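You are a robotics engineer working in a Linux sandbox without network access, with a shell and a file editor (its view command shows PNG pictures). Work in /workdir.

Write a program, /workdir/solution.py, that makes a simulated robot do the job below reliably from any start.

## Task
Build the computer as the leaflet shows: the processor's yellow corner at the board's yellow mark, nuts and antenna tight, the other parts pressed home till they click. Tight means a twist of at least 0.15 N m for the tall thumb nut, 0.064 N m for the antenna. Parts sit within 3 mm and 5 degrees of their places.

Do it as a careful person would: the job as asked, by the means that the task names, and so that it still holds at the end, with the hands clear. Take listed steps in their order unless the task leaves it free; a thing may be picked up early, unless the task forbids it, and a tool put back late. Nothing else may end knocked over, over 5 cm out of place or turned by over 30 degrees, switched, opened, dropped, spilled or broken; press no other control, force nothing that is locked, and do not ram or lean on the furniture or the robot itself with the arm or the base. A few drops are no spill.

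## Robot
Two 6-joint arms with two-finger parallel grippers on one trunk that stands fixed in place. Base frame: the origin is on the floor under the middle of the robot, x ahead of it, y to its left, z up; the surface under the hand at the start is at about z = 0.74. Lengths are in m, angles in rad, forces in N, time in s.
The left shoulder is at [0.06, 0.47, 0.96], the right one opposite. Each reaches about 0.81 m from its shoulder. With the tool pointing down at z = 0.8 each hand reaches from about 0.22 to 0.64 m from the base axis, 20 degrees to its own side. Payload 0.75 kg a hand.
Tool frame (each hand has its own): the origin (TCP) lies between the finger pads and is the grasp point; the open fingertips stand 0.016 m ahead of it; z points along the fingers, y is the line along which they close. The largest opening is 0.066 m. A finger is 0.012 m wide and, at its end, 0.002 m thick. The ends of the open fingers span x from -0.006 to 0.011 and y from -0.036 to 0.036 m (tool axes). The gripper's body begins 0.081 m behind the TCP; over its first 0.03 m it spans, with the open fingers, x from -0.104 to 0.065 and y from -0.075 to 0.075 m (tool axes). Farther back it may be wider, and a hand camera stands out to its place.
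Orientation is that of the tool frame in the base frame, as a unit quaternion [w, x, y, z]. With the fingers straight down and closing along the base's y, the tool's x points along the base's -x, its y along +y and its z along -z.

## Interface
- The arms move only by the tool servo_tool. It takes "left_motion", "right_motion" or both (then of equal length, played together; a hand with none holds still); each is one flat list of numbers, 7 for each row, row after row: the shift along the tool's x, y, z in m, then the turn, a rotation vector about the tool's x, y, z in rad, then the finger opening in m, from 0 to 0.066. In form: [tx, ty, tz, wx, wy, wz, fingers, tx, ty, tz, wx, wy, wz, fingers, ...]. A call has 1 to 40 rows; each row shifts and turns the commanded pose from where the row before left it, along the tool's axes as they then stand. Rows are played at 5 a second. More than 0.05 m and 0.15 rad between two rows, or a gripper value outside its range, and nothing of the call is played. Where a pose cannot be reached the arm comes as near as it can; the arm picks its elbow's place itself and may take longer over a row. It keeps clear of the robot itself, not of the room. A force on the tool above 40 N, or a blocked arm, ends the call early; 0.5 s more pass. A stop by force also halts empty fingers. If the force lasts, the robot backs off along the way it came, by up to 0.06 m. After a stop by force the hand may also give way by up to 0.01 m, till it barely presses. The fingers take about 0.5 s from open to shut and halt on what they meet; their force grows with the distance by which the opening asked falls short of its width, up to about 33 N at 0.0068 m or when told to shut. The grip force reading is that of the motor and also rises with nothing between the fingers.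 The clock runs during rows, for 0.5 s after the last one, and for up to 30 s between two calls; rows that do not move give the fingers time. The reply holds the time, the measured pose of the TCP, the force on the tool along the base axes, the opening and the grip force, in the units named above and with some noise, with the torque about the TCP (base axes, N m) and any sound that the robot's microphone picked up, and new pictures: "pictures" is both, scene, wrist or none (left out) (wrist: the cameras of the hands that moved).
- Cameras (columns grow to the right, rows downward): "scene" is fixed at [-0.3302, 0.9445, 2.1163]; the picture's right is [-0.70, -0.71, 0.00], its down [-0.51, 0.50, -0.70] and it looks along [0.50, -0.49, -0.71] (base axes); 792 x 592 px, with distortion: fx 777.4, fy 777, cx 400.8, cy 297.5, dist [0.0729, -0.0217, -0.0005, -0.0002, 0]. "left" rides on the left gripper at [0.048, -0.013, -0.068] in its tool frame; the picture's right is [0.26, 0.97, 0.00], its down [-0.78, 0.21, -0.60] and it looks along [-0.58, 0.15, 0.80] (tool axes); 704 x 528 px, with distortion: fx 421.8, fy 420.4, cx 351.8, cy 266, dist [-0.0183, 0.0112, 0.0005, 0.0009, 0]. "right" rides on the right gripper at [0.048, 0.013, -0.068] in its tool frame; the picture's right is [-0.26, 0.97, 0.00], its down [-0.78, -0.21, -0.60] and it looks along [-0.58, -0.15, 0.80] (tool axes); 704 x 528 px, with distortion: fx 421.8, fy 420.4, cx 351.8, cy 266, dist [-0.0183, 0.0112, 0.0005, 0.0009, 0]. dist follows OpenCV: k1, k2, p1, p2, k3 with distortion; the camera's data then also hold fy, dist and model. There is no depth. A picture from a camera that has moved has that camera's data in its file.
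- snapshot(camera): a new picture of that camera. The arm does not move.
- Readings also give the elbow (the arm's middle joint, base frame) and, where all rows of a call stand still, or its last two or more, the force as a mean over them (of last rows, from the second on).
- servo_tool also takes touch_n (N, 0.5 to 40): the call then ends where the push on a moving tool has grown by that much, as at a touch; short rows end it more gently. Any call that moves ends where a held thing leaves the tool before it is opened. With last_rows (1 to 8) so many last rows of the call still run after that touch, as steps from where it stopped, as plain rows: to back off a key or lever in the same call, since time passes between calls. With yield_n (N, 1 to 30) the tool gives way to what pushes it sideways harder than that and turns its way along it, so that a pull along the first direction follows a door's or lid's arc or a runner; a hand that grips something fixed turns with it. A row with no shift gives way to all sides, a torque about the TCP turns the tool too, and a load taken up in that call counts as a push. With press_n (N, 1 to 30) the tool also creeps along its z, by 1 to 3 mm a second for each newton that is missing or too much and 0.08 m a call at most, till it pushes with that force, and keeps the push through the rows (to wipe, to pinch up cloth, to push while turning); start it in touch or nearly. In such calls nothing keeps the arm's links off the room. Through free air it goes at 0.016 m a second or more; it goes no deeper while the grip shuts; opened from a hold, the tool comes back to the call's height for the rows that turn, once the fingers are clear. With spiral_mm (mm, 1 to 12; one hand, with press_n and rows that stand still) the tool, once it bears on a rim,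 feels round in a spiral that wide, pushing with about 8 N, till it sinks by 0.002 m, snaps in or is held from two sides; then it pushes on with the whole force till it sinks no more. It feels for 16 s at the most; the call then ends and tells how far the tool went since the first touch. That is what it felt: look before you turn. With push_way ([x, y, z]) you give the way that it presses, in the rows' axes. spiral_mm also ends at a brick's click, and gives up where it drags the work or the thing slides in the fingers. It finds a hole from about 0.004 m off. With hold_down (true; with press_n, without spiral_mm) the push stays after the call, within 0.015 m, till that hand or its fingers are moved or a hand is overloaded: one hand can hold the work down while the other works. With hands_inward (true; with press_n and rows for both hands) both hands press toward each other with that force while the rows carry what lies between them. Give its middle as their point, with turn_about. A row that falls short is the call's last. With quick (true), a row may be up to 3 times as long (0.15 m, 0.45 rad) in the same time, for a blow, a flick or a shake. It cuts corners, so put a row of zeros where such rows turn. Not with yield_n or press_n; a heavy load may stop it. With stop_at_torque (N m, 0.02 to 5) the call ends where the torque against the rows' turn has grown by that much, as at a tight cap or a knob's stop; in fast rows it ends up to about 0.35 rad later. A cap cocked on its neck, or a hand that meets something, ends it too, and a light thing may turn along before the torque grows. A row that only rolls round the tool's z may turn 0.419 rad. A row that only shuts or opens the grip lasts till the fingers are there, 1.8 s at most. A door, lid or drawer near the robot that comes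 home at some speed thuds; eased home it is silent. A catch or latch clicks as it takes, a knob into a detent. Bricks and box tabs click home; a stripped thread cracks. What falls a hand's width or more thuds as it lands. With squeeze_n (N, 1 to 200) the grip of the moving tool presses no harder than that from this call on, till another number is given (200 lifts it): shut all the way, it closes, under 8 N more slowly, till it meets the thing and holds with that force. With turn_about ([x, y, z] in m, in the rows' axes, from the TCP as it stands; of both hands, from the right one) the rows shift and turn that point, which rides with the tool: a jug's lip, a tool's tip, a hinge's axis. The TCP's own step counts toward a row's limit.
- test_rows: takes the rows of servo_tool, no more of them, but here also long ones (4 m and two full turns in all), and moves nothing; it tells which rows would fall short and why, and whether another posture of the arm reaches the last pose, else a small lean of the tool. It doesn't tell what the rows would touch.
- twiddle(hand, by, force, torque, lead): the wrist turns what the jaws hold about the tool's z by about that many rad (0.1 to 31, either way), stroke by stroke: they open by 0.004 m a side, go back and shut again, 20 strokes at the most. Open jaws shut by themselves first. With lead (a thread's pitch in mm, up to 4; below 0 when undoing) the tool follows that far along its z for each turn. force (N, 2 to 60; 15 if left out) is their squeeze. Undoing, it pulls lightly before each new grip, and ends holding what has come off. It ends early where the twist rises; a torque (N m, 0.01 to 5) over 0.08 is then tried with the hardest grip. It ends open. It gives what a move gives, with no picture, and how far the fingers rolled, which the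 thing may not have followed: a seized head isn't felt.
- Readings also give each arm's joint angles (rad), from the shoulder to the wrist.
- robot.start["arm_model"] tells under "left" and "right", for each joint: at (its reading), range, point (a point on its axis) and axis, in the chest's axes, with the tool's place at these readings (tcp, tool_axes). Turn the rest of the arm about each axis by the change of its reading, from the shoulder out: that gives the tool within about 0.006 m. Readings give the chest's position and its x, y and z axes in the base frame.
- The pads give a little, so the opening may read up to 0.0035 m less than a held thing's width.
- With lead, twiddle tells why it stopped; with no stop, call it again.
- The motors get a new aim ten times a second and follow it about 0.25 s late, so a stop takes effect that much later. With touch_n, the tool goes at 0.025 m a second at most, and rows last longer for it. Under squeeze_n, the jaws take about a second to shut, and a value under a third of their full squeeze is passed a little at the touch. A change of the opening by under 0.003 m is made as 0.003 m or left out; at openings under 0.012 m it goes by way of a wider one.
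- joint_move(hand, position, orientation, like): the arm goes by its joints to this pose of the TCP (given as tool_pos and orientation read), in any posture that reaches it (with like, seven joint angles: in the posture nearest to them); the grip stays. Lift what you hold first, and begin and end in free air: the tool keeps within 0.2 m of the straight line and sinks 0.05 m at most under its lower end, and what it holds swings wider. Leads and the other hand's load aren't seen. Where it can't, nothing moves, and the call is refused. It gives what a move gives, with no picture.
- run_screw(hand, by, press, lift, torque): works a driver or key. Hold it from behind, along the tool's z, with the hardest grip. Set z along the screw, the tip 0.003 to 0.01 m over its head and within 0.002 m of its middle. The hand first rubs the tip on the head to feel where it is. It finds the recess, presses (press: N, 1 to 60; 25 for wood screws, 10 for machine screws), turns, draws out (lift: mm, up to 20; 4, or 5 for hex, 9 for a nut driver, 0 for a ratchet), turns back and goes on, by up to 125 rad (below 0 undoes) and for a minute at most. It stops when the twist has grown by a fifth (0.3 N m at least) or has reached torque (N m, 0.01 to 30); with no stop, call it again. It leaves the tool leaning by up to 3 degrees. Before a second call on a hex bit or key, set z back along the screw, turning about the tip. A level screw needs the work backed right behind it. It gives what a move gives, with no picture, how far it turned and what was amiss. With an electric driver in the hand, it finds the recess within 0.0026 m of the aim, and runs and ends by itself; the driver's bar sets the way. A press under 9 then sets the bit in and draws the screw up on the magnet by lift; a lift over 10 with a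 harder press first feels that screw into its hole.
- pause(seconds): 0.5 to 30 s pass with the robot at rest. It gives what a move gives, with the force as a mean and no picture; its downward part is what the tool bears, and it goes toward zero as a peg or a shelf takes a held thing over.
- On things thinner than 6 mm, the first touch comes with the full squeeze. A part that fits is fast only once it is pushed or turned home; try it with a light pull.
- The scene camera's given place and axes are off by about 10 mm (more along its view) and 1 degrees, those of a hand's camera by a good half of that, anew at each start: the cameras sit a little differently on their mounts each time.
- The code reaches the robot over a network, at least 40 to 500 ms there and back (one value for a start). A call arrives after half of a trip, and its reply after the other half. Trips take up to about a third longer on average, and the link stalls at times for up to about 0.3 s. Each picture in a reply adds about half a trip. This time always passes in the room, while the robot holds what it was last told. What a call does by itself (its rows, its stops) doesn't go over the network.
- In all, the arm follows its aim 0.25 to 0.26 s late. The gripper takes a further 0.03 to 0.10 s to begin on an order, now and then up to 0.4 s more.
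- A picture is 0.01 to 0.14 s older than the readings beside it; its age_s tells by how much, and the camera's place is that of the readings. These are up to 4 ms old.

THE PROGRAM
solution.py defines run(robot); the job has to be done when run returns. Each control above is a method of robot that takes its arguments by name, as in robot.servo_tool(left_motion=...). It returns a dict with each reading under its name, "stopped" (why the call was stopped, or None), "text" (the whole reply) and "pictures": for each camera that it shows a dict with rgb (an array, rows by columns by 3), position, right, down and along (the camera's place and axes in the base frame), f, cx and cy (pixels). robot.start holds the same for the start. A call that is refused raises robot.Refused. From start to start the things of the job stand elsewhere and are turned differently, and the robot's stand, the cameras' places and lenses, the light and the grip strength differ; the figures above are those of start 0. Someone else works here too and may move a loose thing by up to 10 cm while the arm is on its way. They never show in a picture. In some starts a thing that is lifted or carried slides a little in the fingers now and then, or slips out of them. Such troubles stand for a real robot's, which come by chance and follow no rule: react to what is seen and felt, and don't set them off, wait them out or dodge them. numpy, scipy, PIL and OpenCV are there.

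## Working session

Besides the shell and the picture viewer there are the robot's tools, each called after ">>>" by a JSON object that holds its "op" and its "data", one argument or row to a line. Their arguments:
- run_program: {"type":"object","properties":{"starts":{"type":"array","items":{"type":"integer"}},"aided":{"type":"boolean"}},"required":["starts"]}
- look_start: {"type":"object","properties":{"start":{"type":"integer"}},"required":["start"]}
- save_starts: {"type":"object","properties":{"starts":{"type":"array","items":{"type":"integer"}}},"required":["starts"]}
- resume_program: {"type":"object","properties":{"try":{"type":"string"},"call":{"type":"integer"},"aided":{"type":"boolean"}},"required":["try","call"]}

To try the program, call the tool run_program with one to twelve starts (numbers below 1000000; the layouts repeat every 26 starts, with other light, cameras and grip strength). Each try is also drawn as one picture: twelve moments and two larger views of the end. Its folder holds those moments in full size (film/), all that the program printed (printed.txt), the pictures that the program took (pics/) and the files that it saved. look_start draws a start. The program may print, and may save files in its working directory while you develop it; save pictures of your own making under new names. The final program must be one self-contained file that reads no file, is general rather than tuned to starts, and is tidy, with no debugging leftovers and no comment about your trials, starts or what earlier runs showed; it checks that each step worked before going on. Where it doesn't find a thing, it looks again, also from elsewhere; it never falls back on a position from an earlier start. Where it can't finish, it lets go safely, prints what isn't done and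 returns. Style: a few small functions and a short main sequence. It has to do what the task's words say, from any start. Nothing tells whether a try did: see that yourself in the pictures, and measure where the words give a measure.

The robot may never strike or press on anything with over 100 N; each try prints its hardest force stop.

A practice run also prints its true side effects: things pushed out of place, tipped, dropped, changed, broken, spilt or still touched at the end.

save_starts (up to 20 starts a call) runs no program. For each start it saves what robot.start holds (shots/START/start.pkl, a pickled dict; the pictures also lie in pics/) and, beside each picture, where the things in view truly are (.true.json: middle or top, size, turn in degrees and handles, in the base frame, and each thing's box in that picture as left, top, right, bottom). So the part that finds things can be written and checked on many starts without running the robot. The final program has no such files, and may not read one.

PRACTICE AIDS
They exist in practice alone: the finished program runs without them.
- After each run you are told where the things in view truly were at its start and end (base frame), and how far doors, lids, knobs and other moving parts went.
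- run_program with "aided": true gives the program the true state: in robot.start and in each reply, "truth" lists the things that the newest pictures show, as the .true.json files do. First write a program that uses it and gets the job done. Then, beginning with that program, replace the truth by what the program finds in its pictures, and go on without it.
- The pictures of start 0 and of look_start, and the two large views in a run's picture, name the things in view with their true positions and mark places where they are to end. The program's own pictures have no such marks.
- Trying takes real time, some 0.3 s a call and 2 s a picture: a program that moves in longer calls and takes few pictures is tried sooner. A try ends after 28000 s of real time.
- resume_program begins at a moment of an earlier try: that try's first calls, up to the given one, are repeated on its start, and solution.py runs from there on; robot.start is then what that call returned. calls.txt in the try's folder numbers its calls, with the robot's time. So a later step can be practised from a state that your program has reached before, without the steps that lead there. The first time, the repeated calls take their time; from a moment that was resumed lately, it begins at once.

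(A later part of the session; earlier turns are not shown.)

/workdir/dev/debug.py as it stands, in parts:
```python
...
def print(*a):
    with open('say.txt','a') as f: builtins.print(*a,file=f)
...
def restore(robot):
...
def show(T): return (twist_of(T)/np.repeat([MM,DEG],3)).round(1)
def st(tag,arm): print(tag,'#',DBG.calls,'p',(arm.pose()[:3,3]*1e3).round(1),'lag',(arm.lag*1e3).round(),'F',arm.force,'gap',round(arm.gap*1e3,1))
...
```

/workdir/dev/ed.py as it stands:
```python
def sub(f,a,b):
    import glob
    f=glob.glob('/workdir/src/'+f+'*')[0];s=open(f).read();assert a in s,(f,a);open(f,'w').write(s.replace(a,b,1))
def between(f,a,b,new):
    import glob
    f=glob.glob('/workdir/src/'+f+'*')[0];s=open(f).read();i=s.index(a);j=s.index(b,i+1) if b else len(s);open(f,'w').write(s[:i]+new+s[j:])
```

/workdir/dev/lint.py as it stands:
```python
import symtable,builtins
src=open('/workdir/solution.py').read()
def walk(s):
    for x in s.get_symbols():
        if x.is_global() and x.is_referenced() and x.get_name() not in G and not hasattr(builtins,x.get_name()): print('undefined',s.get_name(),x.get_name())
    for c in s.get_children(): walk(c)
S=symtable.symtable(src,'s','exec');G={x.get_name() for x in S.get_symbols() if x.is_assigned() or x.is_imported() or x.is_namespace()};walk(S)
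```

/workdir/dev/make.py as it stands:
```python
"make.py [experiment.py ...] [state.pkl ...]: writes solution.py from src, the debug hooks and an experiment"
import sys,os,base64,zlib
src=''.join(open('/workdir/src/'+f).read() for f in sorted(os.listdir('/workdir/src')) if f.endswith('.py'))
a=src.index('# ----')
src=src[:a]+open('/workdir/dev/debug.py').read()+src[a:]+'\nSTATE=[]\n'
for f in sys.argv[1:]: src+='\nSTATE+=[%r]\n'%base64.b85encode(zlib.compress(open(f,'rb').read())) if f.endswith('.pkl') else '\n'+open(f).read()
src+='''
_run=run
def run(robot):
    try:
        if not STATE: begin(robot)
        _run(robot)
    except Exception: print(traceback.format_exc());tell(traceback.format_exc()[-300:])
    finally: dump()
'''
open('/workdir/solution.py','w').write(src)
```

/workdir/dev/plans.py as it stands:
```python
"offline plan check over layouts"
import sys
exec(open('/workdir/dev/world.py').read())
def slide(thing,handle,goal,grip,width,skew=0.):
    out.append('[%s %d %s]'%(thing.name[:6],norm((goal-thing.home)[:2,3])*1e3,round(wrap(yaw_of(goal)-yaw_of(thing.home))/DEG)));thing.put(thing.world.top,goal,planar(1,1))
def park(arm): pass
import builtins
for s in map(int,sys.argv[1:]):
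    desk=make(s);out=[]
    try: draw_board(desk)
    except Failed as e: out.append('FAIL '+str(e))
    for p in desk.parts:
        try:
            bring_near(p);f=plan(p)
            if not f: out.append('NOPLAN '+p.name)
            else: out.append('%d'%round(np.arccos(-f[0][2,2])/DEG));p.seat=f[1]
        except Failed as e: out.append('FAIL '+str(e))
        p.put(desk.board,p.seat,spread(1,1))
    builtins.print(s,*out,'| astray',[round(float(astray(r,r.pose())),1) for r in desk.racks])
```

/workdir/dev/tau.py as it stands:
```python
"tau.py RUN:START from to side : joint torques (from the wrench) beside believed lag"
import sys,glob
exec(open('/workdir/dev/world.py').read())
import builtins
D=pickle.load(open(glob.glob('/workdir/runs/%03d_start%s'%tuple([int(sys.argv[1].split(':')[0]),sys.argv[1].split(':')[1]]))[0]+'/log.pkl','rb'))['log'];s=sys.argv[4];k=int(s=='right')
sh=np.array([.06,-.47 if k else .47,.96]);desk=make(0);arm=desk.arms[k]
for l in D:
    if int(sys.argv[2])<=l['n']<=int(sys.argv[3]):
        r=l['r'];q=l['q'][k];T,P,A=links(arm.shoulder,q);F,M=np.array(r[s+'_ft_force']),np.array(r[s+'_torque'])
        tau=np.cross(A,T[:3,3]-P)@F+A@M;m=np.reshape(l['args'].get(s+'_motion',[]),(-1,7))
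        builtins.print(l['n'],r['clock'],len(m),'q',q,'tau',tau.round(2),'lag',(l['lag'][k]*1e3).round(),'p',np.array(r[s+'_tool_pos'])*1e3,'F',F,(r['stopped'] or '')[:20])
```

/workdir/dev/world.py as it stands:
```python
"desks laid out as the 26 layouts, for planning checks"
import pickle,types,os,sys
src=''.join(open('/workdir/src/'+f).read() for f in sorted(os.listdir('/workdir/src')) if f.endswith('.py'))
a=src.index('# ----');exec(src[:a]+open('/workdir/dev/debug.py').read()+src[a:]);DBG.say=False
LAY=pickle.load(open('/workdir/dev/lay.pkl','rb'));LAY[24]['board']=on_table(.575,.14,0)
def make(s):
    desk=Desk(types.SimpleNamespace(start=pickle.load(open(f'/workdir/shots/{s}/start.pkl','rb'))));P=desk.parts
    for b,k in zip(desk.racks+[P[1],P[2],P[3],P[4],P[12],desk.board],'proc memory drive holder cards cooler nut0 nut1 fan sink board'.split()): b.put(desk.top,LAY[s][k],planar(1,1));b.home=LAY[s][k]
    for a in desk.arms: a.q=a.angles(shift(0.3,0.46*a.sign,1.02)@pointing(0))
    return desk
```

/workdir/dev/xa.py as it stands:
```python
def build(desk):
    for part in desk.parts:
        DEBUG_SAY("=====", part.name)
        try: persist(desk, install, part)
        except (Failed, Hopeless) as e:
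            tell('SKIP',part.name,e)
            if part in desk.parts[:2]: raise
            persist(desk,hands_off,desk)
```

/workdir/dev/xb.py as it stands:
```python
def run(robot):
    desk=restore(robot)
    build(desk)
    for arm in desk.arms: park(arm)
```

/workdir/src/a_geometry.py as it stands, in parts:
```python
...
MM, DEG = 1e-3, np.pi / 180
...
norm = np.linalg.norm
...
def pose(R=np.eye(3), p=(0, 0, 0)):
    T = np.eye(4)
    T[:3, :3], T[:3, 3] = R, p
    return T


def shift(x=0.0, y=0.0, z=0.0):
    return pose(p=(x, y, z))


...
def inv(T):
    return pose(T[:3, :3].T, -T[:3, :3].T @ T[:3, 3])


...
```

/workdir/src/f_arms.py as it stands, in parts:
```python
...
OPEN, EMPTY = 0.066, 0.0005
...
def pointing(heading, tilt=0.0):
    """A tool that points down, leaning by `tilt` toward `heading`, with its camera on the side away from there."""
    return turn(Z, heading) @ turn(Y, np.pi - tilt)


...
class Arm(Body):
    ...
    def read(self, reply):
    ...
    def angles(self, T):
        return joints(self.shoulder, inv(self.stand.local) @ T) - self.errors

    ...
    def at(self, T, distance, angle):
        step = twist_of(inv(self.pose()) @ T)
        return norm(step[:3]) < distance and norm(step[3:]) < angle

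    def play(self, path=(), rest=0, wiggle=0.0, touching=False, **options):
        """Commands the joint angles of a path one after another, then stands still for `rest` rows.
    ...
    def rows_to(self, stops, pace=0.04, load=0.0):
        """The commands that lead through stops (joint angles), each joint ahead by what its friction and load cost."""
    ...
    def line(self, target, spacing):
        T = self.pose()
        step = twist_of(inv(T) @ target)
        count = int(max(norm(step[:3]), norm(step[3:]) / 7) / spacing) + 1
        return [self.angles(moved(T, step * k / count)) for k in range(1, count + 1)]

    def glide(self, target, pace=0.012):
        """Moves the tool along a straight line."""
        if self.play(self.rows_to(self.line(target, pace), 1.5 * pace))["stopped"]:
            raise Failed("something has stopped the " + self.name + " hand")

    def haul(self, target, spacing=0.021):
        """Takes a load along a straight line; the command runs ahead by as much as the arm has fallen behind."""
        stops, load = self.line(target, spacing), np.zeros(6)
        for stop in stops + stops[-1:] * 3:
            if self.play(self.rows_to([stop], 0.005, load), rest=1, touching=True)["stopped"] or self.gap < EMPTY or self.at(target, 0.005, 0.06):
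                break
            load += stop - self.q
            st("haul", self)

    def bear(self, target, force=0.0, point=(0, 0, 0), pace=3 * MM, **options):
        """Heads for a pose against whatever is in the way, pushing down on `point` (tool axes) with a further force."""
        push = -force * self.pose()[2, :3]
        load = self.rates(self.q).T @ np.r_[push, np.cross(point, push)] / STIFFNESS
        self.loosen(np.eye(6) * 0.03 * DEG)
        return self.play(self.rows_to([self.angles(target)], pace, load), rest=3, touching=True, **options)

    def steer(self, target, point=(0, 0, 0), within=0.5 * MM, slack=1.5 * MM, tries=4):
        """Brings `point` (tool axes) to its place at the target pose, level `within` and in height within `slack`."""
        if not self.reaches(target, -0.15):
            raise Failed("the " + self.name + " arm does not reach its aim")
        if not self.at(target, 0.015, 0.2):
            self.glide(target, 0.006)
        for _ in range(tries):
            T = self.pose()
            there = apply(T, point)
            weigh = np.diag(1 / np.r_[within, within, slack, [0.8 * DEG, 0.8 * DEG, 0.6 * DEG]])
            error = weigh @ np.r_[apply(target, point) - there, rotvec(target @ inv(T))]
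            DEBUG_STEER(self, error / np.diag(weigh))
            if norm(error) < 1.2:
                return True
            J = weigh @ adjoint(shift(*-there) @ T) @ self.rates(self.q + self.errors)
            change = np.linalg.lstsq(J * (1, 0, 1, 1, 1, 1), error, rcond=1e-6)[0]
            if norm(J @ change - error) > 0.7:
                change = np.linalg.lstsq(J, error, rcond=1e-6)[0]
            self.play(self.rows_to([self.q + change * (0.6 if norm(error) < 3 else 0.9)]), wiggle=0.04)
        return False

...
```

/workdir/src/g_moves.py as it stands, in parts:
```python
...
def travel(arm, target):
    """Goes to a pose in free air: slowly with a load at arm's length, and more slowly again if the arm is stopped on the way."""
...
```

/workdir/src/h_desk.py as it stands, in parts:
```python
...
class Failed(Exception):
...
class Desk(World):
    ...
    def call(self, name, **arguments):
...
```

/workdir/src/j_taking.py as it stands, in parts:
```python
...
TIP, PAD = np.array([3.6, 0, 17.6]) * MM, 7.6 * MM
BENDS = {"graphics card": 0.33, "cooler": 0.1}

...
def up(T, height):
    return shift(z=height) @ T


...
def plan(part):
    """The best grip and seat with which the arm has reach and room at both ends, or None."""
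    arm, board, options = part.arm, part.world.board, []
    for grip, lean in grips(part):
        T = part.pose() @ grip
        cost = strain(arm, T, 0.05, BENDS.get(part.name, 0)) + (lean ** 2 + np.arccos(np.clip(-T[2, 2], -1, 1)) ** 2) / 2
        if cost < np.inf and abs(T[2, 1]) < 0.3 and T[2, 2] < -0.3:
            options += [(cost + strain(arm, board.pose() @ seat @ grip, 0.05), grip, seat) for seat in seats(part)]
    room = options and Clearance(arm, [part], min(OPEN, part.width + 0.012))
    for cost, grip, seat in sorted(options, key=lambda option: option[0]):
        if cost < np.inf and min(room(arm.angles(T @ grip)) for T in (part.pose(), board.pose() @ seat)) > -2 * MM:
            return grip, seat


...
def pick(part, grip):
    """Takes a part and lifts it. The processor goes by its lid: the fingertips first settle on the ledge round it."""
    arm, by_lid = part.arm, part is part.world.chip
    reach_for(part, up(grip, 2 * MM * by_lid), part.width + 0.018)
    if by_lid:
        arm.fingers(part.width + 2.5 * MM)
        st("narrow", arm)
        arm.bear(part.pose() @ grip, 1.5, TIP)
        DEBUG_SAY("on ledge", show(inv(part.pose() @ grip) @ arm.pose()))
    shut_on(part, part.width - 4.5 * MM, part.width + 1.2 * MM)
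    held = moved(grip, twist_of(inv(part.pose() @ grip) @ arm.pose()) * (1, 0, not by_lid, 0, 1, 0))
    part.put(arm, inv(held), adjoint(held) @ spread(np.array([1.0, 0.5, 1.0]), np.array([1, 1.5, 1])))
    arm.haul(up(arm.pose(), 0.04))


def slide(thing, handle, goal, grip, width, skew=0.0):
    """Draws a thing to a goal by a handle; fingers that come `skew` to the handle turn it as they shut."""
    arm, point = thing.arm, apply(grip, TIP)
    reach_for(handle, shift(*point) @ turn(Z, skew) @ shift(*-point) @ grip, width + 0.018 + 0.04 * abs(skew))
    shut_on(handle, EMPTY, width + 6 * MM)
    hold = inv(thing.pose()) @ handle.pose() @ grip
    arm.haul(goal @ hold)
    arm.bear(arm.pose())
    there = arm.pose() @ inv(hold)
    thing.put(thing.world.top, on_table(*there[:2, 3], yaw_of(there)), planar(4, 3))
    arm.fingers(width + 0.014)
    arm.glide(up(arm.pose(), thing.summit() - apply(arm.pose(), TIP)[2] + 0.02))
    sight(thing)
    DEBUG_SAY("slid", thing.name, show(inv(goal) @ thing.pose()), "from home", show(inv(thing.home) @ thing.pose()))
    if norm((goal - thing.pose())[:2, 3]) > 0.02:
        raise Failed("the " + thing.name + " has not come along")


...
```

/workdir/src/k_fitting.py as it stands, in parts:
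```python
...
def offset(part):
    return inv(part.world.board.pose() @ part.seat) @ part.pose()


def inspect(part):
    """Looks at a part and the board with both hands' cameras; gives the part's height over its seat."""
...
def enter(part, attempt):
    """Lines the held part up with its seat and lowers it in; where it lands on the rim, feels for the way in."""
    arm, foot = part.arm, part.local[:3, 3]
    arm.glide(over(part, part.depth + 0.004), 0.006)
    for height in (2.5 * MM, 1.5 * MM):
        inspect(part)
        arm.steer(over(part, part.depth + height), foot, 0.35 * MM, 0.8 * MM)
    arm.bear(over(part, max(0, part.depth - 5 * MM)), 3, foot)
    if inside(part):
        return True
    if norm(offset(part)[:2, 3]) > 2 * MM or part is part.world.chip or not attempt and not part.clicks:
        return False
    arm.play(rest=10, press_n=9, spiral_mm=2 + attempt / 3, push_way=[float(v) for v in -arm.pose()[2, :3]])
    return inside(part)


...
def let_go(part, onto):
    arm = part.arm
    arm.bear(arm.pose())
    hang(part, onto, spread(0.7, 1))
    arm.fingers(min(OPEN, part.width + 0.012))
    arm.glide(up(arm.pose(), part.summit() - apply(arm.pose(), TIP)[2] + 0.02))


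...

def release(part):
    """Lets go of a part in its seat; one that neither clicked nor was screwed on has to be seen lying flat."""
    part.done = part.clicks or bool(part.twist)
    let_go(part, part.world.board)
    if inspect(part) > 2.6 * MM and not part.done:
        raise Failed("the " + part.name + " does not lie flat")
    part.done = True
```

```bash
cd /workdir && cat > /tmp/e3.py <<'EOF'
exec(open('/workdir/dev/ed.py').read())
between('f','    def haul(','    def bear(','''    def haul(self, target, spacing):
        """Takes a load along a straight line; the command runs ahead by as much as the arm has fallen behind."""
        load = np.zeros(6)
        for stop in self.line(target, spacing):
            for _ in range(4):
                if self.play(self.rows_to([stop], 0.005, load), rest=1, touching=True)["stopped"] or self.gap < EMPTY:
                    return
                load += stop - self.q
                st("haul", self)
                if self.at(self.pose(stop), 0.005, 0.06):
                    break

''')
sub('f','''    def steer(''','''    def feel_about(self, width):
        """Presses down and feels round for a way in. That shifts the command, which a stop at a touch sets back to the arm."""
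        self.play(rest=10, press_n=9, spiral_mm=width, push_way=[float(v) for v in -self.pose()[2, :3]])
        self.lag = np.zeros(6)
        self.play(self.line(shift(z=-0.012) @ self.pose(), 1 * MM), touch_n=0.5)

    def steer(''')
sub('j','arm.haul(up(arm.pose(), 0.04))','arm.haul(up(arm.pose(), 0.036), 0.013)')
sub('j','arm.haul(goal @ hold)','arm.haul(goal @ hold, 0.02)')
sub('j','abs(T[2, 1]) < 0.3 and','abs(T[2, 1]) < 0.42 and')
sub('k','''    arm.play(rest=10, press_n=9, spiral_mm=2 + attempt / 3, push_way=[float(v) for v in -arm.pose()[2, :3]])
''','''    arm.feel_about(2 + attempt / 3)
''')
between('k','def release(',None,'''def release(part):
    """Lets go of a part and looks whether it stays in its seat; a screwed one has been felt to."""
    part.done = bool(part.twist)
    let_go(part, part.world.board)
    if not part.done and (inspect(part) > 2.6 * MM or norm(offset(part)[:2, 3]) > 3 * MM or offset(part)[2, 2] < np.cos(7 * DEG)):
        raise Failed("the " + part.name + " does not sit right")
    part.done = True
''')
EOF
python3 /tmp/e3.py; python3 dev/make.py dev/xb.py runs/035_start75/k952.pkl && python3 dev/lint.py
```

```text
(no output)
```

>>> {"op": "resume_program", "data": {
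  "try": "035_start75",
  "call": 952,
  "aided": true
}}

```text
start 75: the program ran to its end; ended at 2334 s after 137 calls; force stops 2, the hardest at 40 N; side effects: none; picture: runs/041_start75/film.png
truly, at the start (base frame, m): processor middle [0.645, 0.254, 0.759], turned -107.0 degrees; cooler middle [0.646, 0.342, 0.754], turned -92.0 degrees; tall thumb nut middle [0.663, 0.45, 0.76], turned -61.0 degrees; tall thumb nut middle [0.541, 0.41, 0.76], turned -104.0 degrees; cooler fan middle [0.75, 0.356, 0.748], turned -86.0 degrees; red memory stick middle [0.453, 0.308, 0.763], turned -79.0 degrees; white memory stick middle [0.445, 0.345, 0.763], turned -79.0 degrees; white memory stick middle [0.46, 0.27, 0.763], turned -79.0 degrees; red memory stick middle [0.467, 0.233, 0.763], turned -79.0 degrees; graphics card middle [0.756, -0.311, 0.782], turned -89.0 degrees; sound card middle [0.706, -0.312, 0.773], turned -89.0 degrees; teal drive middle [0.548, -0.235, 0.794], turned -88.0 degrees; teal drive middle [0.55, -0.283, 0.794], turned -88.0 degrees; purple heat sink middle [0.433, -0.245, 0.748], turned -99.0 degrees; yellow flash stick middle [0.326, -0.117, 0.77], turned -73.0 degrees; antenna middle [0.343, -0.175, 0.801], turned -73.0 degrees
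truly, at the end (base frame, m): cooler middle [0.424, 0.07, 0.783], turned -94.0 degrees; tall thumb nut middle [0.47, 0.066, 0.793], turned -113.0 degrees; tall thumb nut middle [0.378, 0.073, 0.793], turned 175.0 degrees; cooler fan middle [0.424, 0.07, 0.805], turned 175.0 degrees; red memory stick middle [0.428, 0.15, 0.778], turned -94.0 degrees; white memory stick middle [0.426, 0.127, 0.778], turned -94.0 degrees; white memory stick middle [0.418, 0.012, 0.778], turned 86.0 degrees; red memory stick middle [0.416, -0.011, 0.778], turned 86.0 degrees; graphics card middle [0.323, 0.097, 0.798], turned -94.0 degrees; sound card middle [0.277, 0.115, 0.788], turned -93.0 degrees; teal drive middle [0.434, -0.068, 0.801], turned -94.0 degrees; teal drive middle [0.432, -0.099, 0.801], turned -94.0 degrees; purple heat sink middle [0.296, -0.018, 0.768], turned -94.0 degrees; yellow flash stick middle [0.333, -0.079, 0.777], turned -95.0 degrees; antenna middle [0.273, -0.075, 0.808], turned -44.0 degrees; memory holder middle [0.455, 0.291, 0.75], turned -78.0 degrees
calls 1089 pictures 32 clock 2334.2 cpu 15
```

```bash
cd /workdir; grep -v "fit " runs/041_start75/say.txt | cut -c1-220
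```

```text
   . ===== processor
   . ===== cooler
   . ===== thumb nut
   . ===== thumb nut
   . ===== fan
   . ===== white memory stick
   . ===== white memory stick
   . ===== red memory stick
   . ===== red memory stick
   . ===== drive
   . ===== drive
   . ===== flash stick
   . ===== heat sink
   . ===== antenna
   . ===== graphics card
   . move card rack 3.2449 [ -0.   -9.9  50.5  35.2 -35.2  84.9] -25.0 [-60.   1.   0.   0.   0. -30.]
   . right travel [ 0.698 -0.324  0.863] spare 0.007 4
   . at grip [-2.3 -1.8 -2.1 -0.2  0.   0.2]
shut # 964 p [ 701.4 -324.3  796.2] lag [ 2.  4. -0. -8.  1.  9.] F [ 3.  -0.3  2.5] gap 7.1
haul # 965 p [ 688.6 -323.5  796.6] lag [  8. -24.  -6. -15.   7.  27.] F [18.2 -0.8 -4.6] gap 7.1
haul # 966 p [ 675.1 -316.7  797. ] lag [ 11. -31.  13.  -8.  -2.  15.] F [22.2 -1.1 -4.8] gap 7.1
haul # 967 p [ 657.  -309.5  796.8] lag [  7. -22.   0. -13.   6.  18.] F [18.4 -1.  -5.7] gap 7.1
haul # 968 p [ 644.  -306.5  796.6] lag [  7. -18.  -4. -19.  10.  30.] F [18.7 -1.  -3.5] gap 7.1
   . slid card rack [ 0.6  2.2 -2.4  0.   0.3 -0.4] from home [-58.4   2.6  -2.4   0.1   0.3 -30.4]
   . plan [-12.5  -8.6  71.   31.3 -31.3  86. ] 0.0 [ 0.03  1.    0.91  0.82  0.93 -1.36] [ 1.01  0.71  1.43  0.81  0.43 -1.02]
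   . right travel [ 0.689 -0.328  0.863] spare 0.0043 2
   . at grip [ 1.1 -0.5  0.4  0.2  0.1  0.1]
shut # 986 p [ 690.5 -328.2  811.8] lag [ 1.  3.  4.  1. -5.  2.] F [-7.  -0.1  2.1] gap 26.6
haul # 987 p [ 687.7 -328.4  812.6] lag [  1. -43.  -4.  -5.   1.  13.] F [ 6.   0.7 -8.6] gap 26.6
haul # 988 p [ 687.5 -328.6  816. ] lag [  2. -53.  -6.  -3.  -5.  13.] F [  1.7   0.3 -10.9] gap 26.6
haul # 989 p [ 689.7 -328.4  817.1] lag [  1. -62.  -9.   0.   1.  12.] F [ 34.8  -0.3 -14.4] gap 26.6
haul # 990 p [ 689.6 -328.   818.2] lag [  1. -70. -13.  -1.   8.  16.] F [ 28.8   0.6 -15.4] gap 26.6
haul # 991 p [ 685.5 -327.8  818.1] lag [  0. -94. -21.  -8.   9.  17.] F [ 25.9   2.1 -20. ] gap 26.6
  ! 992 servo_tool {} stopped in row 4 (right hand): the force on the tool passed its limit at 40 N (the readings are from after the stop); the commanded pose is now the measured one []
== kept 992 picked graphics card t 2100.1
   . right travel [0.321 0.086 0.863] spare 0.0044 5
  ! 993 servo_tool {} stopped in row 8 (right hand): the force on the tool passed its limit at 40 N (the readings are from after the stop); the commanded pose is now the measured one []
   . right travel [0.321 0.086 0.863] spare 0.0044 5
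   . watch 14
   . left travel [0.266 0.219 0.932] spare 0.007 1
  > 998 [ 3.1 -2.9 29.7 -0.8 -1.   0.1] [ 2.6 -3.  29.  -0.4 -0.7  0.3] 0.69 F [ 0.  -0.8  0.8] true z 48 [-2.1 -2.3 -0.4] 1
  > 1000 [ 1.7  0.1 11.7  0.1 -0.1 -0.2] [ 1.2 -0.6  9.5  0.1  0.2 -0.2] 0.65 F [-0.6 -1.5 -0.2] true z 30 [-2.8 -1.5  0.4] 1
  > 1005 [-0.4  1.7 10.1  0.1 -0.1  0.5] [-0.4  2.  10.2  0.1 -0.1  0.5] 0.66 F [-0.7 -0.8  0.6] true z 30 [-2.4 -1.1 -0. ] 1
  > 1009 [-0.6  0.4  0.9  0.1  0.3 -0.4] [-0.9  0.4  0.9  0.2  0.4 -0.4] 0.63 F [-3.2 -4.3  4.2] true z 21 [-2.8 -1.5 -0.2] 0
press 5 # 1010 p [319.8  85.6 831.5] lag [ -1.  21.   2. -11.   6.  -2.] F [-4.7 -7.9  7.2] gap 26.6
press 11 # 1011 p [319.7  86.  831.2] lag [ -2.  36.  15.  -6.   7. -10.] F [-6.6 -8.7 11.1] gap 26.6
press 17 # 1012 p [319.9  86.  830.6] lag [ -0.  51.  20. -18.  13.   2.] F [-2.6 -2.1 16.7] gap 26.6
  ! 1013 servo_tool {} None ['heard: snap']
press 22 # 1013 p [319.8  85.7 830.2] lag [ -0.  35.  23. -19.  18.  -3.] F [ 5.6  8.5 11.7] gap 26.6
  > 1017 [-0.   0.1 -0.2 -0.3 -0.1 -0.2] [-0.1 -0.  -0.2 -0.   0.1 -0.1] 0.61 F [ 0.7  0.3 -6.8] true z 20 [-2.2 -1.8 -0.4] 0
== kept 1017 placed graphics card t 2170.4
   . ===== sound card
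   . left travel [0.3  0.46 1.02] spare 0.007 1
   . move card rack 1.3611 [ -0.  -48.7  51.5  23.5 -23.5  87.8] 0.0 [-40.    0.7   0.    0.    0.  -18. ]
   . right travel [ 0.626 -0.338  0.845] spare 0.0068 4
   . at grip [ 0.3 -0.2  0.4 -0.   0.   0.2]
shut # 1032 p [ 594.  -334.8  792.5] lag [-0.  4.  0. -3. -1.  3.] F [ 0.2 -0.2  5.2] gap 1.0
haul # 1033 p [ 605.8 -337.4  792.5] lag [ -5.   9. -12.   0.   4.   0.] F [-14.5  -0.7   3.8] gap 1.0
haul # 1034 p [ 622.1 -343.8  792.4] lag [ -5.   6. -10.   5.   2.  -1.] F [-17.4  -1.1   3.3] gap 1.0
haul # 1035 p [ 636.8 -347.3  793.9] lag [-4.  2. -9.  1.  1. -7.] F [-19.7   0.5   2.9] gap 1.0
haul # 1036 p [ 651.2 -352.7  794.6] lag [-2. -3. -5. -1. -5.  3.] F [-21.5   0.1   2.6] gap 1.0
   . slid card rack [-0.2 -0.6 -2.5  0.1  0.3  0.4] from home [-40.4   0.1  -2.5   0.2   0.2 -17.6]
   . plan [ -0.   -5.7  51.5  23.5 -23.5  87.8] 0.0 [ 0.08  1.07  0.78  0.63  1.13 -1.37] [ 1.14  0.79  1.28  0.4   0.58 -0.54]
   . right travel [ 0.664 -0.312  0.845] spare 0.0016 1
   . at grip [ 1.1  0.9  1.6 -0.1  0.2  0.2]
shut # 1054 p [ 663.3 -311.7  792.3] lag [-0.  3.  4.  0. -2.  2.] F [-11.5  -0.8   3. ] gap 7.1
haul # 1055 p [ 662.  -312.3  797.8] lag [  0. -34.  -7.  -3.   7.  12.] F [28.3  2.4 -5. ] gap 7.1
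haul # 1056 p [ 661.2 -312.   800. ] lag [  2. -39. -12.  -4.   6.  17.] F [-0.9 -0.4 -7.5] gap 7.1
haul # 1057 p [ 665.5 -312.5  819.7] lag [  2. -36.  -5.   1.   6.   8.] F [21.5  2.2 -6.7] gap 7.1
haul # 1058 p [ 663.3 -311.9  829. ] lag [  3. -31. -13.   0.  13.  13.] F [25.4  1.6 -5.7] gap 7.1
== kept 1058 picked sound card t 2242.8
   . right travel [0.274 0.108 0.843] spare 0.0034 4
   . watch 13
   . left travel [0.213 0.224 0.946] spare 0.007 1
  > 1062 [-0.4 -4.3 27.  -0.6 -1.3  0.7] [-0.5 -4.8 25.8  0.1 -1.1  0.7] 0.84 F [-0.3  0.3  2.7] true z 46 [-2.9 -1.4  0.2] 1
  > 1064 [ 1.4 -3.   7.7 -0.4  0.1 -0.4] [ 1.6 -2.8  7.9 -0.4  0.  -0.5] 0.89 F [ -7.2 -15.    2.1] true z 28 [-3.  -1.2  0.3] 1
  > 1069 [-0.6 -0.6  9.5 -0.3  0.3 -0.3] [-0.6 -0.5  9.5 -0.2  0.1  0. ] 0.91 F [ -6.  -11.9   2.2] true z 29 [-3.1 -1.8  0.9] 1
  > 1074 [-0.3  0.2  5.5  0.2 -0.1  0.5] [-0.1  0.4  5.8  0.4 -0.3  0.5] 0.89 F [-2.3 -5.3  9.7] true z 26 [-2.7 -1.1  0.2] 0
  ! 1075 servo_tool {'press_n': 9, 'spiral_mm': 2.0, 'push_way': [0.48993244485623666, -0.004625719816774739, 0.8717481300199964]} None ['the right tool went since the first touch: [-0.0003, 0.0004, -0.0035]']
  ! 1076 servo_tool {'touch_n': 0.5} stopped in row 3 (right hand): the force on the tool changed by as much as was asked; the commanded pose now lies on the row's line, as far along as the tool got []
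  > 1077 [-0.1  1.4  2.5  1.2 -0.5  0.7] [-0.2  0.5  2.7  0.  -0.3  0.5] 0.75 F [-0.5 -2.7 -0.1] true z 22 [-2.8 -0.8  0.2] 1
press 5 # 1078 p [274.8 109.4 811.2] lag [-2. 23.  7.  1.  2. -1.] F [ 0.3 -0.1  9.6] gap 7.1
press 11 # 1079 p [274.8 109.5 811. ] lag [ -0.  39.  11. -11.   8.   1.] F [ 0.1  0.7 14.4] gap 7.1
press 17 # 1080 p [274.5 109.5 810.7] lag [ -3.  57.  16.  -1.  15. -10.] F [-1.7 -1.9 18.8] gap 7.1
  ! 1081 servo_tool {} None ['heard: snap']
press 22 # 1081 p [274.4 109.7 808.6] lag [ -2.  66.  21. -10.  21.   2.] F [ 1.   7.8 20.2] gap 7.1
  > 1085 [ 0.1  0.7 -0.   0.  -0.9  0.6] [ 0.1 -0.3 -0.5 -0.2 -0.4  0.9] 0.79 F [-0.1  0.5 -5.9] true z 19 [-2.3 -1.7 -0.1] 1
== kept 1085 placed sound card t 2321.8
   . left travel [0.3  0.46 1.02] spare 0.007 1
   . right travel [ 0.3  -0.46  1.02] spare 0.0003 2
calls 1089 pictures 32 clock 2334.2 cpu 15
```

```bash
cd /workdir; python3 dev/tau.py 041:75 986 995 right | cut -c1-200; sed 's/^import builtins/import builtins;BENDS["graphics card"]=0.46/' dev/plans.py > /tmp/plans2.py; (cd /tmp; python3 /tmp/plans2.py 0 1 2 3 4 5 6 7 8 9 10 11 12 > /tmp/a.txt 2>&1 & python3 /tmp/plans2.py 13 14 15 16 17 18 19 20 21 22 23 24 25 > /tmp/b.txt 2>&1; wait; cat /tmp/a.txt /tmp/b.txt | sed -E 's/^([0-9]+) .*\] [0-9 ]{20,} (\[card|[0-9]+ [0-9]+ \||FAIL|NOPLAN)/\1 \2/')
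```

```text
986 2089.6 2 q [ 0.024  1.014  0.897  0.824  0.941 -1.358] tau [ 0.84 -0.38  0.98 -0.19  1.16 -0.03] lag [ 1.  3.  4.  1. -5.  2.] p [ 700.1 -336.3  824.9] F [-7.  -0.1  2.1] 
987 2092.1 8 q [ 0.023  1.011  0.898  0.817  0.957 -1.353] tau [-0.6   4.39  1.28 -0.46 -1.2   0.04] lag [  2.   6.   3.   8. -21.  -3.] p [ 697.3 -336.2  825.7] F [ 6.   0.7 -8.6] 
988 2093.7 4 q [ 0.023  1.005  0.897  0.812  0.963 -1.34 ] tau [-0.21  6.56  3.26 -1.03 -0.3   0.02] lag [  1. -37.  -3.   1.  -5.  -0.] p [ 697.  -336.3  829.2] F [  1.7   0.3 -10.9] 
989 2095.2 3 q [ 0.025  1.003  0.898  0.812  0.951 -1.339] tau [-4.58  5.01 -2.95 -0.46 -5.64 -0.01] lag [  1. -52.  -7.  -3.   8.  12.] p [ 699.1 -336.3  830.2] F [ 34.8  -0.3 -14.4] 
990 2096.6 3 q [ 0.025  1.001  0.899  0.815  0.951 -1.344] tau [-3.61  6.05 -1.55 -0.79 -5.07 -0.07] lag [  1. -61. -10.  -2.   0.  17.] p [ 699.1 -335.9  831.4] F [ 28.8   0.6 -15.4] 
991 2098.5 5 q [ 0.024  1.     0.899  0.808  0.974 -1.323] tau [-2.33  9.27  0.67 -1.03 -4.4   0.04] lag [  1. -68. -13.   6. -15.  -5.] p [ 695.  -335.3  831.3] F [ 25.9   2.1 -20. ] 
992 2100.1 5 q [ 0.025  0.999  0.89   0.796  0.98  -1.318] tau [-0.01  1.73  1.62 -0.34  0.63  0.07] lag [ -1. -94. -11.   4.   3.  12.] p [ 695.7 -335.5  833.4] F [-4.1 -0.7 -2. ] stopped in row 4 (r
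993 2102.8 40 q [ 0.022  0.998  0.853  0.745  1.106 -1.215] tau [-0.88  0.09 -1.38  0.2  -1.42  0.03] lag [   3.    1.   37.   51. -126. -103.] p [ 679.6 -335.4  838.8] F [ 9.   0.3 -1.6] stopped in r
994 2112.0 40 q [ 0.258  0.705  0.913  0.642  1.206 -0.946] tau [-3.35  1.75 -3.78 -0.07 -4.84 -0.02] lag [-236.  293.  -60.  103. -100. -269.] p [ 615.  -207.9  983.1] F [26.4  6.1 -1.6] 
995 2120.8 40 q [ 0.83   0.57   1.173  0.525  0.864 -0.728] tau [-2.78  2.54 -3.24 -0.07 -3.52  0.07] lag [-808.  428. -320.  220.  242. -487.] p [417.5  33.5 977.6] F [17.  15.9 -3.1] 
0 [card r 40 -24] 40 30 | astray [0.0, 0.0, 0.0, 0.0, 1.0]
1 [card r 20 -18] 45 35 | astray [0.0, 0.0, 0.0, 0.0, 0.7]
2 [card r 20 -18] 45 35 | astray [0.0, 0.0, 0.0, 0.6, 0.7]
3 [card r 40 -24] 30 20 | astray [0.0, 0.0, 0.0, 0.6, 1.0]
4 [card r 20 -6] 35 30 | astray [0.0, 0.0, 0.0, 0.0, 0.4]
5 [card r 40 -36] 30 [card r 20 0] 10 | astray [0.0, 0.0, 0.0, 0.0, 0.4]
6 [card r 20 -18] 30 15 | astray [0.0, 0.0, 0.0, 0.0, 0.7]
7 [card r 60 -36] 35 [card r 20 -18] 30 | astray [0.0, 0.0, 0.0, 0.0, 0.7]
8 [card r 50 -36] 45 [card r 36 -18] 35 | astray [0.0, 0.0, 0.0, 0.4, 0.8]
9 [card r 40 -30] 40 [card r 20 -12] 30 | astray [0.0, 0.0, 0.0, 0.0, 0.5]
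10 [card r 20 -18] 45 35 | astray [0.0, 0.0, 0.0, 0.8, 0.7]
11 [card r 40 -18] 30 15 | astray [0.0, 0.0, 0.0, 0.4, 0.9]
12 [card r 20 -12] 40 30 | astray [0.0, 0.0, 0.0, 0.0, 0.5]
13 [card r 40 -24] 35 25 | astray [0.0, 0.0, 0.0, 0.7, 1.0]
14 [card r 40 -36] 35 [card r 20 -12] 25 | astray [0.0, 0.0, 0.0, 1.1, 0.5]
15 [card r 29 -54] 60 [card r 36 -24] 30 | astray [0.0, 0.0, 0.0, 0.0, 1.0]
16 [card r 20 -18] 45 35 | astray [0.0, 0.0, 0.0, 0.0, 0.7]
17 [card r 20 -18] 40 30 | astray [0.0, 0.0, 0.0, 0.6, 0.7]
18 [card r 36 -24] 40 30 | astray [0.0, 0.0, 0.0, 0.3, 1.0]
19 [card r 20 -18] 45 35 | astray [0.0, 0.0, 0.0, 0.0, 0.7]
20 [card r 20 -18] 40 30 | astray [0.0, 0.0, 0.0, 1.0, 0.7]
21 [card r 36 -24] 40 30 | astray [0.0, 0.0, 0.0, 0.0, 1.0]
22 [card r 20 -12] 50 35 | astray [0.0, 0.0, 0.0, 0.4, 0.5]
23 [card r 59 -36] 40 [card r 40 -18] 30 | astray [0.0, 0.0, 0.0, 0.6, 0.9]
24 [card r 20 -12] 45 35 | astray [0.0, 0.0, 0.0, 0.5, 0.5]
25 [card r 40 -36] 45 [card r 20 -12] 35 | astray [0.0, 0.0, 0.0, 0.5, 0.5]
```

```bash
cd /workdir && cat > dev/xc.py <<'EOF'
def jm(arm,r):
    s=arm.name
    try:
        r=arm.world.call('joint_move',hand=s,position=r[s+'_tool_pos'],orientation=r[s+'_orientation'],like=r[s+'_joint angles'])
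        arm.lag=np.zeros(6);print(r['text'][:900])
    except Failed as e: print('refused',e)
    return r
def run(robot):
    desk=restore(robot);arm=desk.right
    T=shift(.27,-.33,.80)@pointing(0)
    arm.grip=0;travel(arm,T);arm.steer(T)
    for dx,dz in ((.015,-.025),(-.018,-.02),(0,0)):
        floor=shift(.27,-.33,.74+.0176)@pointing(0)
        arm.steer(up(floor,.01));arm.bear(floor,2,TIP);st('down',arm)
        r=arm.play([arm.angles(shift(dx,0,dz)@arm.pose())+arm.lag],rest=3,touching=True);st('pushed',arm)
        jm(arm,r);st('after jm',arm)
        arm.play(rest=3);st('rest',arm);P=arm.pose()
        arm.glide(up(P,.04));arm.play(rest=2);print('lift error',show(inv(up(P,.04))@arm.pose()))
    r=arm.play(rest=1);st('free',arm);jm(arm,r);st('after jm',arm);P=arm.pose();arm.glide(up(P,.04));arm.play(rest=2);print('lift error',show(inv(up(P,.04))@arm.pose()))
EOF
python3 - <<'EOF'
import pickle,numpy as np
st=pickle.load(open('/workdir/runs/035_start75/k46.pkl','rb'))
for i,(p,d) in enumerate(st['bodies']):
    if d.get('local') is not None and p==0: print(i,d['local'][:2,3].round(3))
EOF
python3 dev/make.py dev/xc.py runs/035_start75/k46.pkl
```

```text
8 [0.623 0.039]
9 [0.643 0.251]
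10 [0.454 0.287]
11 [ 0.546 -0.262]
12 [ 0.332 -0.149]
13 [ 0.739 -0.315]
15 [0.645 0.34 ]
16 [0.661 0.448]
17 [0.539 0.408]
18 [0.749 0.354]
26 [ 0.431 -0.248]
```

>>> {"op": "resume_program", "data": {
  "try": "035_start75",
  "call": 46
}}

```text
start 75: the program ran to its end; ended at 187 s after 39 calls; force stops 2, the hardest at 72 N; side effects: none; picture: runs/042_start75/film.png
truly, at the start (base frame, m): processor middle [0.645, 0.254, 0.759], turned -107.0 degrees; cooler middle [0.646, 0.342, 0.754], turned -92.0 degrees; tall thumb nut middle [0.663, 0.45, 0.76], turned -61.0 degrees; tall thumb nut middle [0.541, 0.41, 0.76], turned -104.0 degrees; cooler fan middle [0.75, 0.356, 0.748], turned -86.0 degrees; red memory stick middle [0.453, 0.308, 0.763], turned -79.0 degrees; white memory stick middle [0.445, 0.345, 0.763], turned -79.0 degrees; white memory stick middle [0.46, 0.27, 0.763], turned -79.0 degrees; red memory stick middle [0.467, 0.233, 0.763], turned -79.0 degrees; graphics card middle [0.756, -0.311, 0.782], turned -89.0 degrees; sound card middle [0.706, -0.312, 0.773], turned -89.0 degrees; teal drive middle [0.548, -0.235, 0.794], turned -88.0 degrees; teal drive middle [0.55, -0.283, 0.794], turned -88.0 degrees; purple heat sink middle [0.433, -0.245, 0.748], turned -99.0 degrees; yellow flash stick middle [0.326, -0.117, 0.77], turned -73.0 degrees; antenna middle [0.343, -0.175, 0.801], turned -73.0 degrees
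truly, at the end (base frame, m): processor middle [0.645, 0.254, 0.759], turned -107.0 degrees; cooler middle [0.646, 0.342, 0.754], turned -92.0 degrees; tall thumb nut middle [0.663, 0.45, 0.76], turned -61.0 degrees; tall thumb nut middle [0.541, 0.41, 0.76], turned -104.0 degrees; cooler fan middle [0.75, 0.356, 0.748], turned -86.0 degrees; red memory stick middle [0.453, 0.308, 0.763], turned -79.0 degrees; white memory stick middle [0.445, 0.345, 0.763], turned -79.0 degrees; white memory stick middle [0.46, 0.27, 0.763], turned -79.0 degrees; red memory stick middle [0.467, 0.233, 0.763], turned -79.0 degrees; graphics card middle [0.756, -0.311, 0.782], turned -89.0 degrees; sound card middle [0.706, -0.312, 0.773], turned -89.0 degrees; teal drive middle [0.548, -0.235, 0.794], turned -88.0 degrees; teal drive middle [0.55, -0.283, 0.794], turned -88.0 degrees; purple heat sink middle [0.433, -0.245, 0.748], turned -99.0 degrees; antenna middle [0.343, -0.175, 0.801], turned -73.0 degrees; antenna holder middle [0.334, -0.146, 0.751], turned -73.0 degrees
calls 85 pictures 0 clock 187.0 cpu 0
```

```bash
cd /workdir; grep -v "fit " runs/042_start75/say.txt | grep -v "^left\|^chest\|^right_[eotjf]" | cut -c1-240
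```

```text
   . right travel [ 0.27 -0.33  0.8 ] spare 0.007 1
down # 55 p [ 268.9 -330.4  757. ] lag [-0.  5. -1. -4. -4. 10.] F [-7.8 -6.4 17.3] gap 0.0
  ! 56 servo_tool {} stopped in row 2 (right hand): the force on the tool passed its limit at 72 N (the readings are from after the stop); the commanded pose is now the measured one []
pushed # 56 p [ 269.4 -332.1  756.9] lag [0. 0. 0. 0. 0. 0.] F [-4.2 -4.3 17.8] gap 0.0
clock: 144.2
stops so far: 1, the hardest at 72 N
after jm # 57 p [ 268.6 -333.   757.1] lag [0. 0. 0. 0. 0. 0.] F [-4.6 -3.2  5.4] gap 0.0
rest # 58 p [ 268.6 -332.9  757. ] lag [-0. -0.  0.  0.  0.  3.] F [-3.1 -2.3  7.2] gap 0.0
lift error [ 3.  -0.9  2.9  0.4  0.2 -0.3]
down # 66 p [ 270.2 -330.1  757.7] lag [ 2.  8. -2. -1.  1.  5.] F [-2.6 -3.9  5.5] gap 0.0
  ! 67 servo_tool {} stopped in row 2 (right hand): the force on the tool passed its limit at 51 N (the readings are from after the stop); the commanded pose is now the measured one []
pushed # 67 p [ 270.5 -329.2  757.2] lag [0. 0. 0. 0. 0. 0.] F [1.2 0.4 6.1] gap 0.0
clock: 161.6
stops so far: 2, the hardest at 72 N
after jm # 68 p [ 270.5 -329.3  757. ] lag [0. 0. 0. 0. 0. 0.] F [-0.5 -0.3  6.1] gap 0.0
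rest # 69 p [ 270.5 -329.3  757.1] lag [-1.  0.  0.  2. -0.  0.] F [-0.5 -0.7  6.7] gap 0.0
lift error [ 2.3 -1.   2.   0.2 -0.1  0. ]
down # 76 p [ 270.5 -330.3  757.8] lag [ 4.  8.  3. -4. -2. 12.] F [-2.3 -0.8  5.5] gap 0.0
pushed # 77 p [ 270.6 -330.3  757.7] lag [ 4.  7.  3. -4. -1. 12.] F [-2.3  0.   5.7] gap 0.0
clock: 177.5
stops so far: 2, the hardest at 72 N
after jm # 78 p [ 270.6 -330.3  757.6] lag [0. 0. 0. 0. 0. 0.] F [-0.5 -0.7  4.5] gap 0.0
rest # 79 p [ 270.5 -330.4  757.5] lag [ 0. -0. -1. -0.  1.  0.] F [-0.3  0.2  4.6] gap 0.0
lift error [ 2.3 -2.2  2.5  0.6  0.6  0. ]
free # 82 p [ 268.5 -332.4  795.2] lag [  1. -23.   0.  -1.  -1.   0.] F [ 2.1  2.  -8.3] gap 0.0
clock: 184.0
stops so far: 2, the hardest at 72 N
after jm # 83 p [ 268.7 -332.4  795.1] lag [0. 0. 0. 0. 0. 0.] F [-0.1 -0.3  3.3] gap 0.0
lift error [ 3.  -2.   2.3  0.4  0.6 -0. ]
calls 85 pictures 0 clock 187.0 cpu 0
```

```bash
cd /workdir && cat > /tmp/e4.py <<'EOF'
exec(open('/workdir/dev/ed.py').read())
between('f','    def feel_about(','    def steer(','''    def feel_about(self, width):
        """Presses down and feels round for a way in. That shifts the command, which is then set back to where the arm is."""
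        reply = self.play(rest=10, press_n=9, spiral_mm=width, push_way=[float(v) for v in -self.pose()[2, :3]])
        position, orientation, like = [reply[self.name + key] for key in ("_tool_pos", "_orientation", "_joint angles")]
        self.world.call("joint_move", hand=self.name, position=position, orientation=orientation, like=like)
        self.lag = np.zeros(6)

''')
sub('j','"graphics card": 0.33','"graphics card": 0.46')
EOF
python3 /tmp/e4.py; python3 dev/make.py dev/xa.py && python3 dev/lint.py
```

```text
(no output)
```

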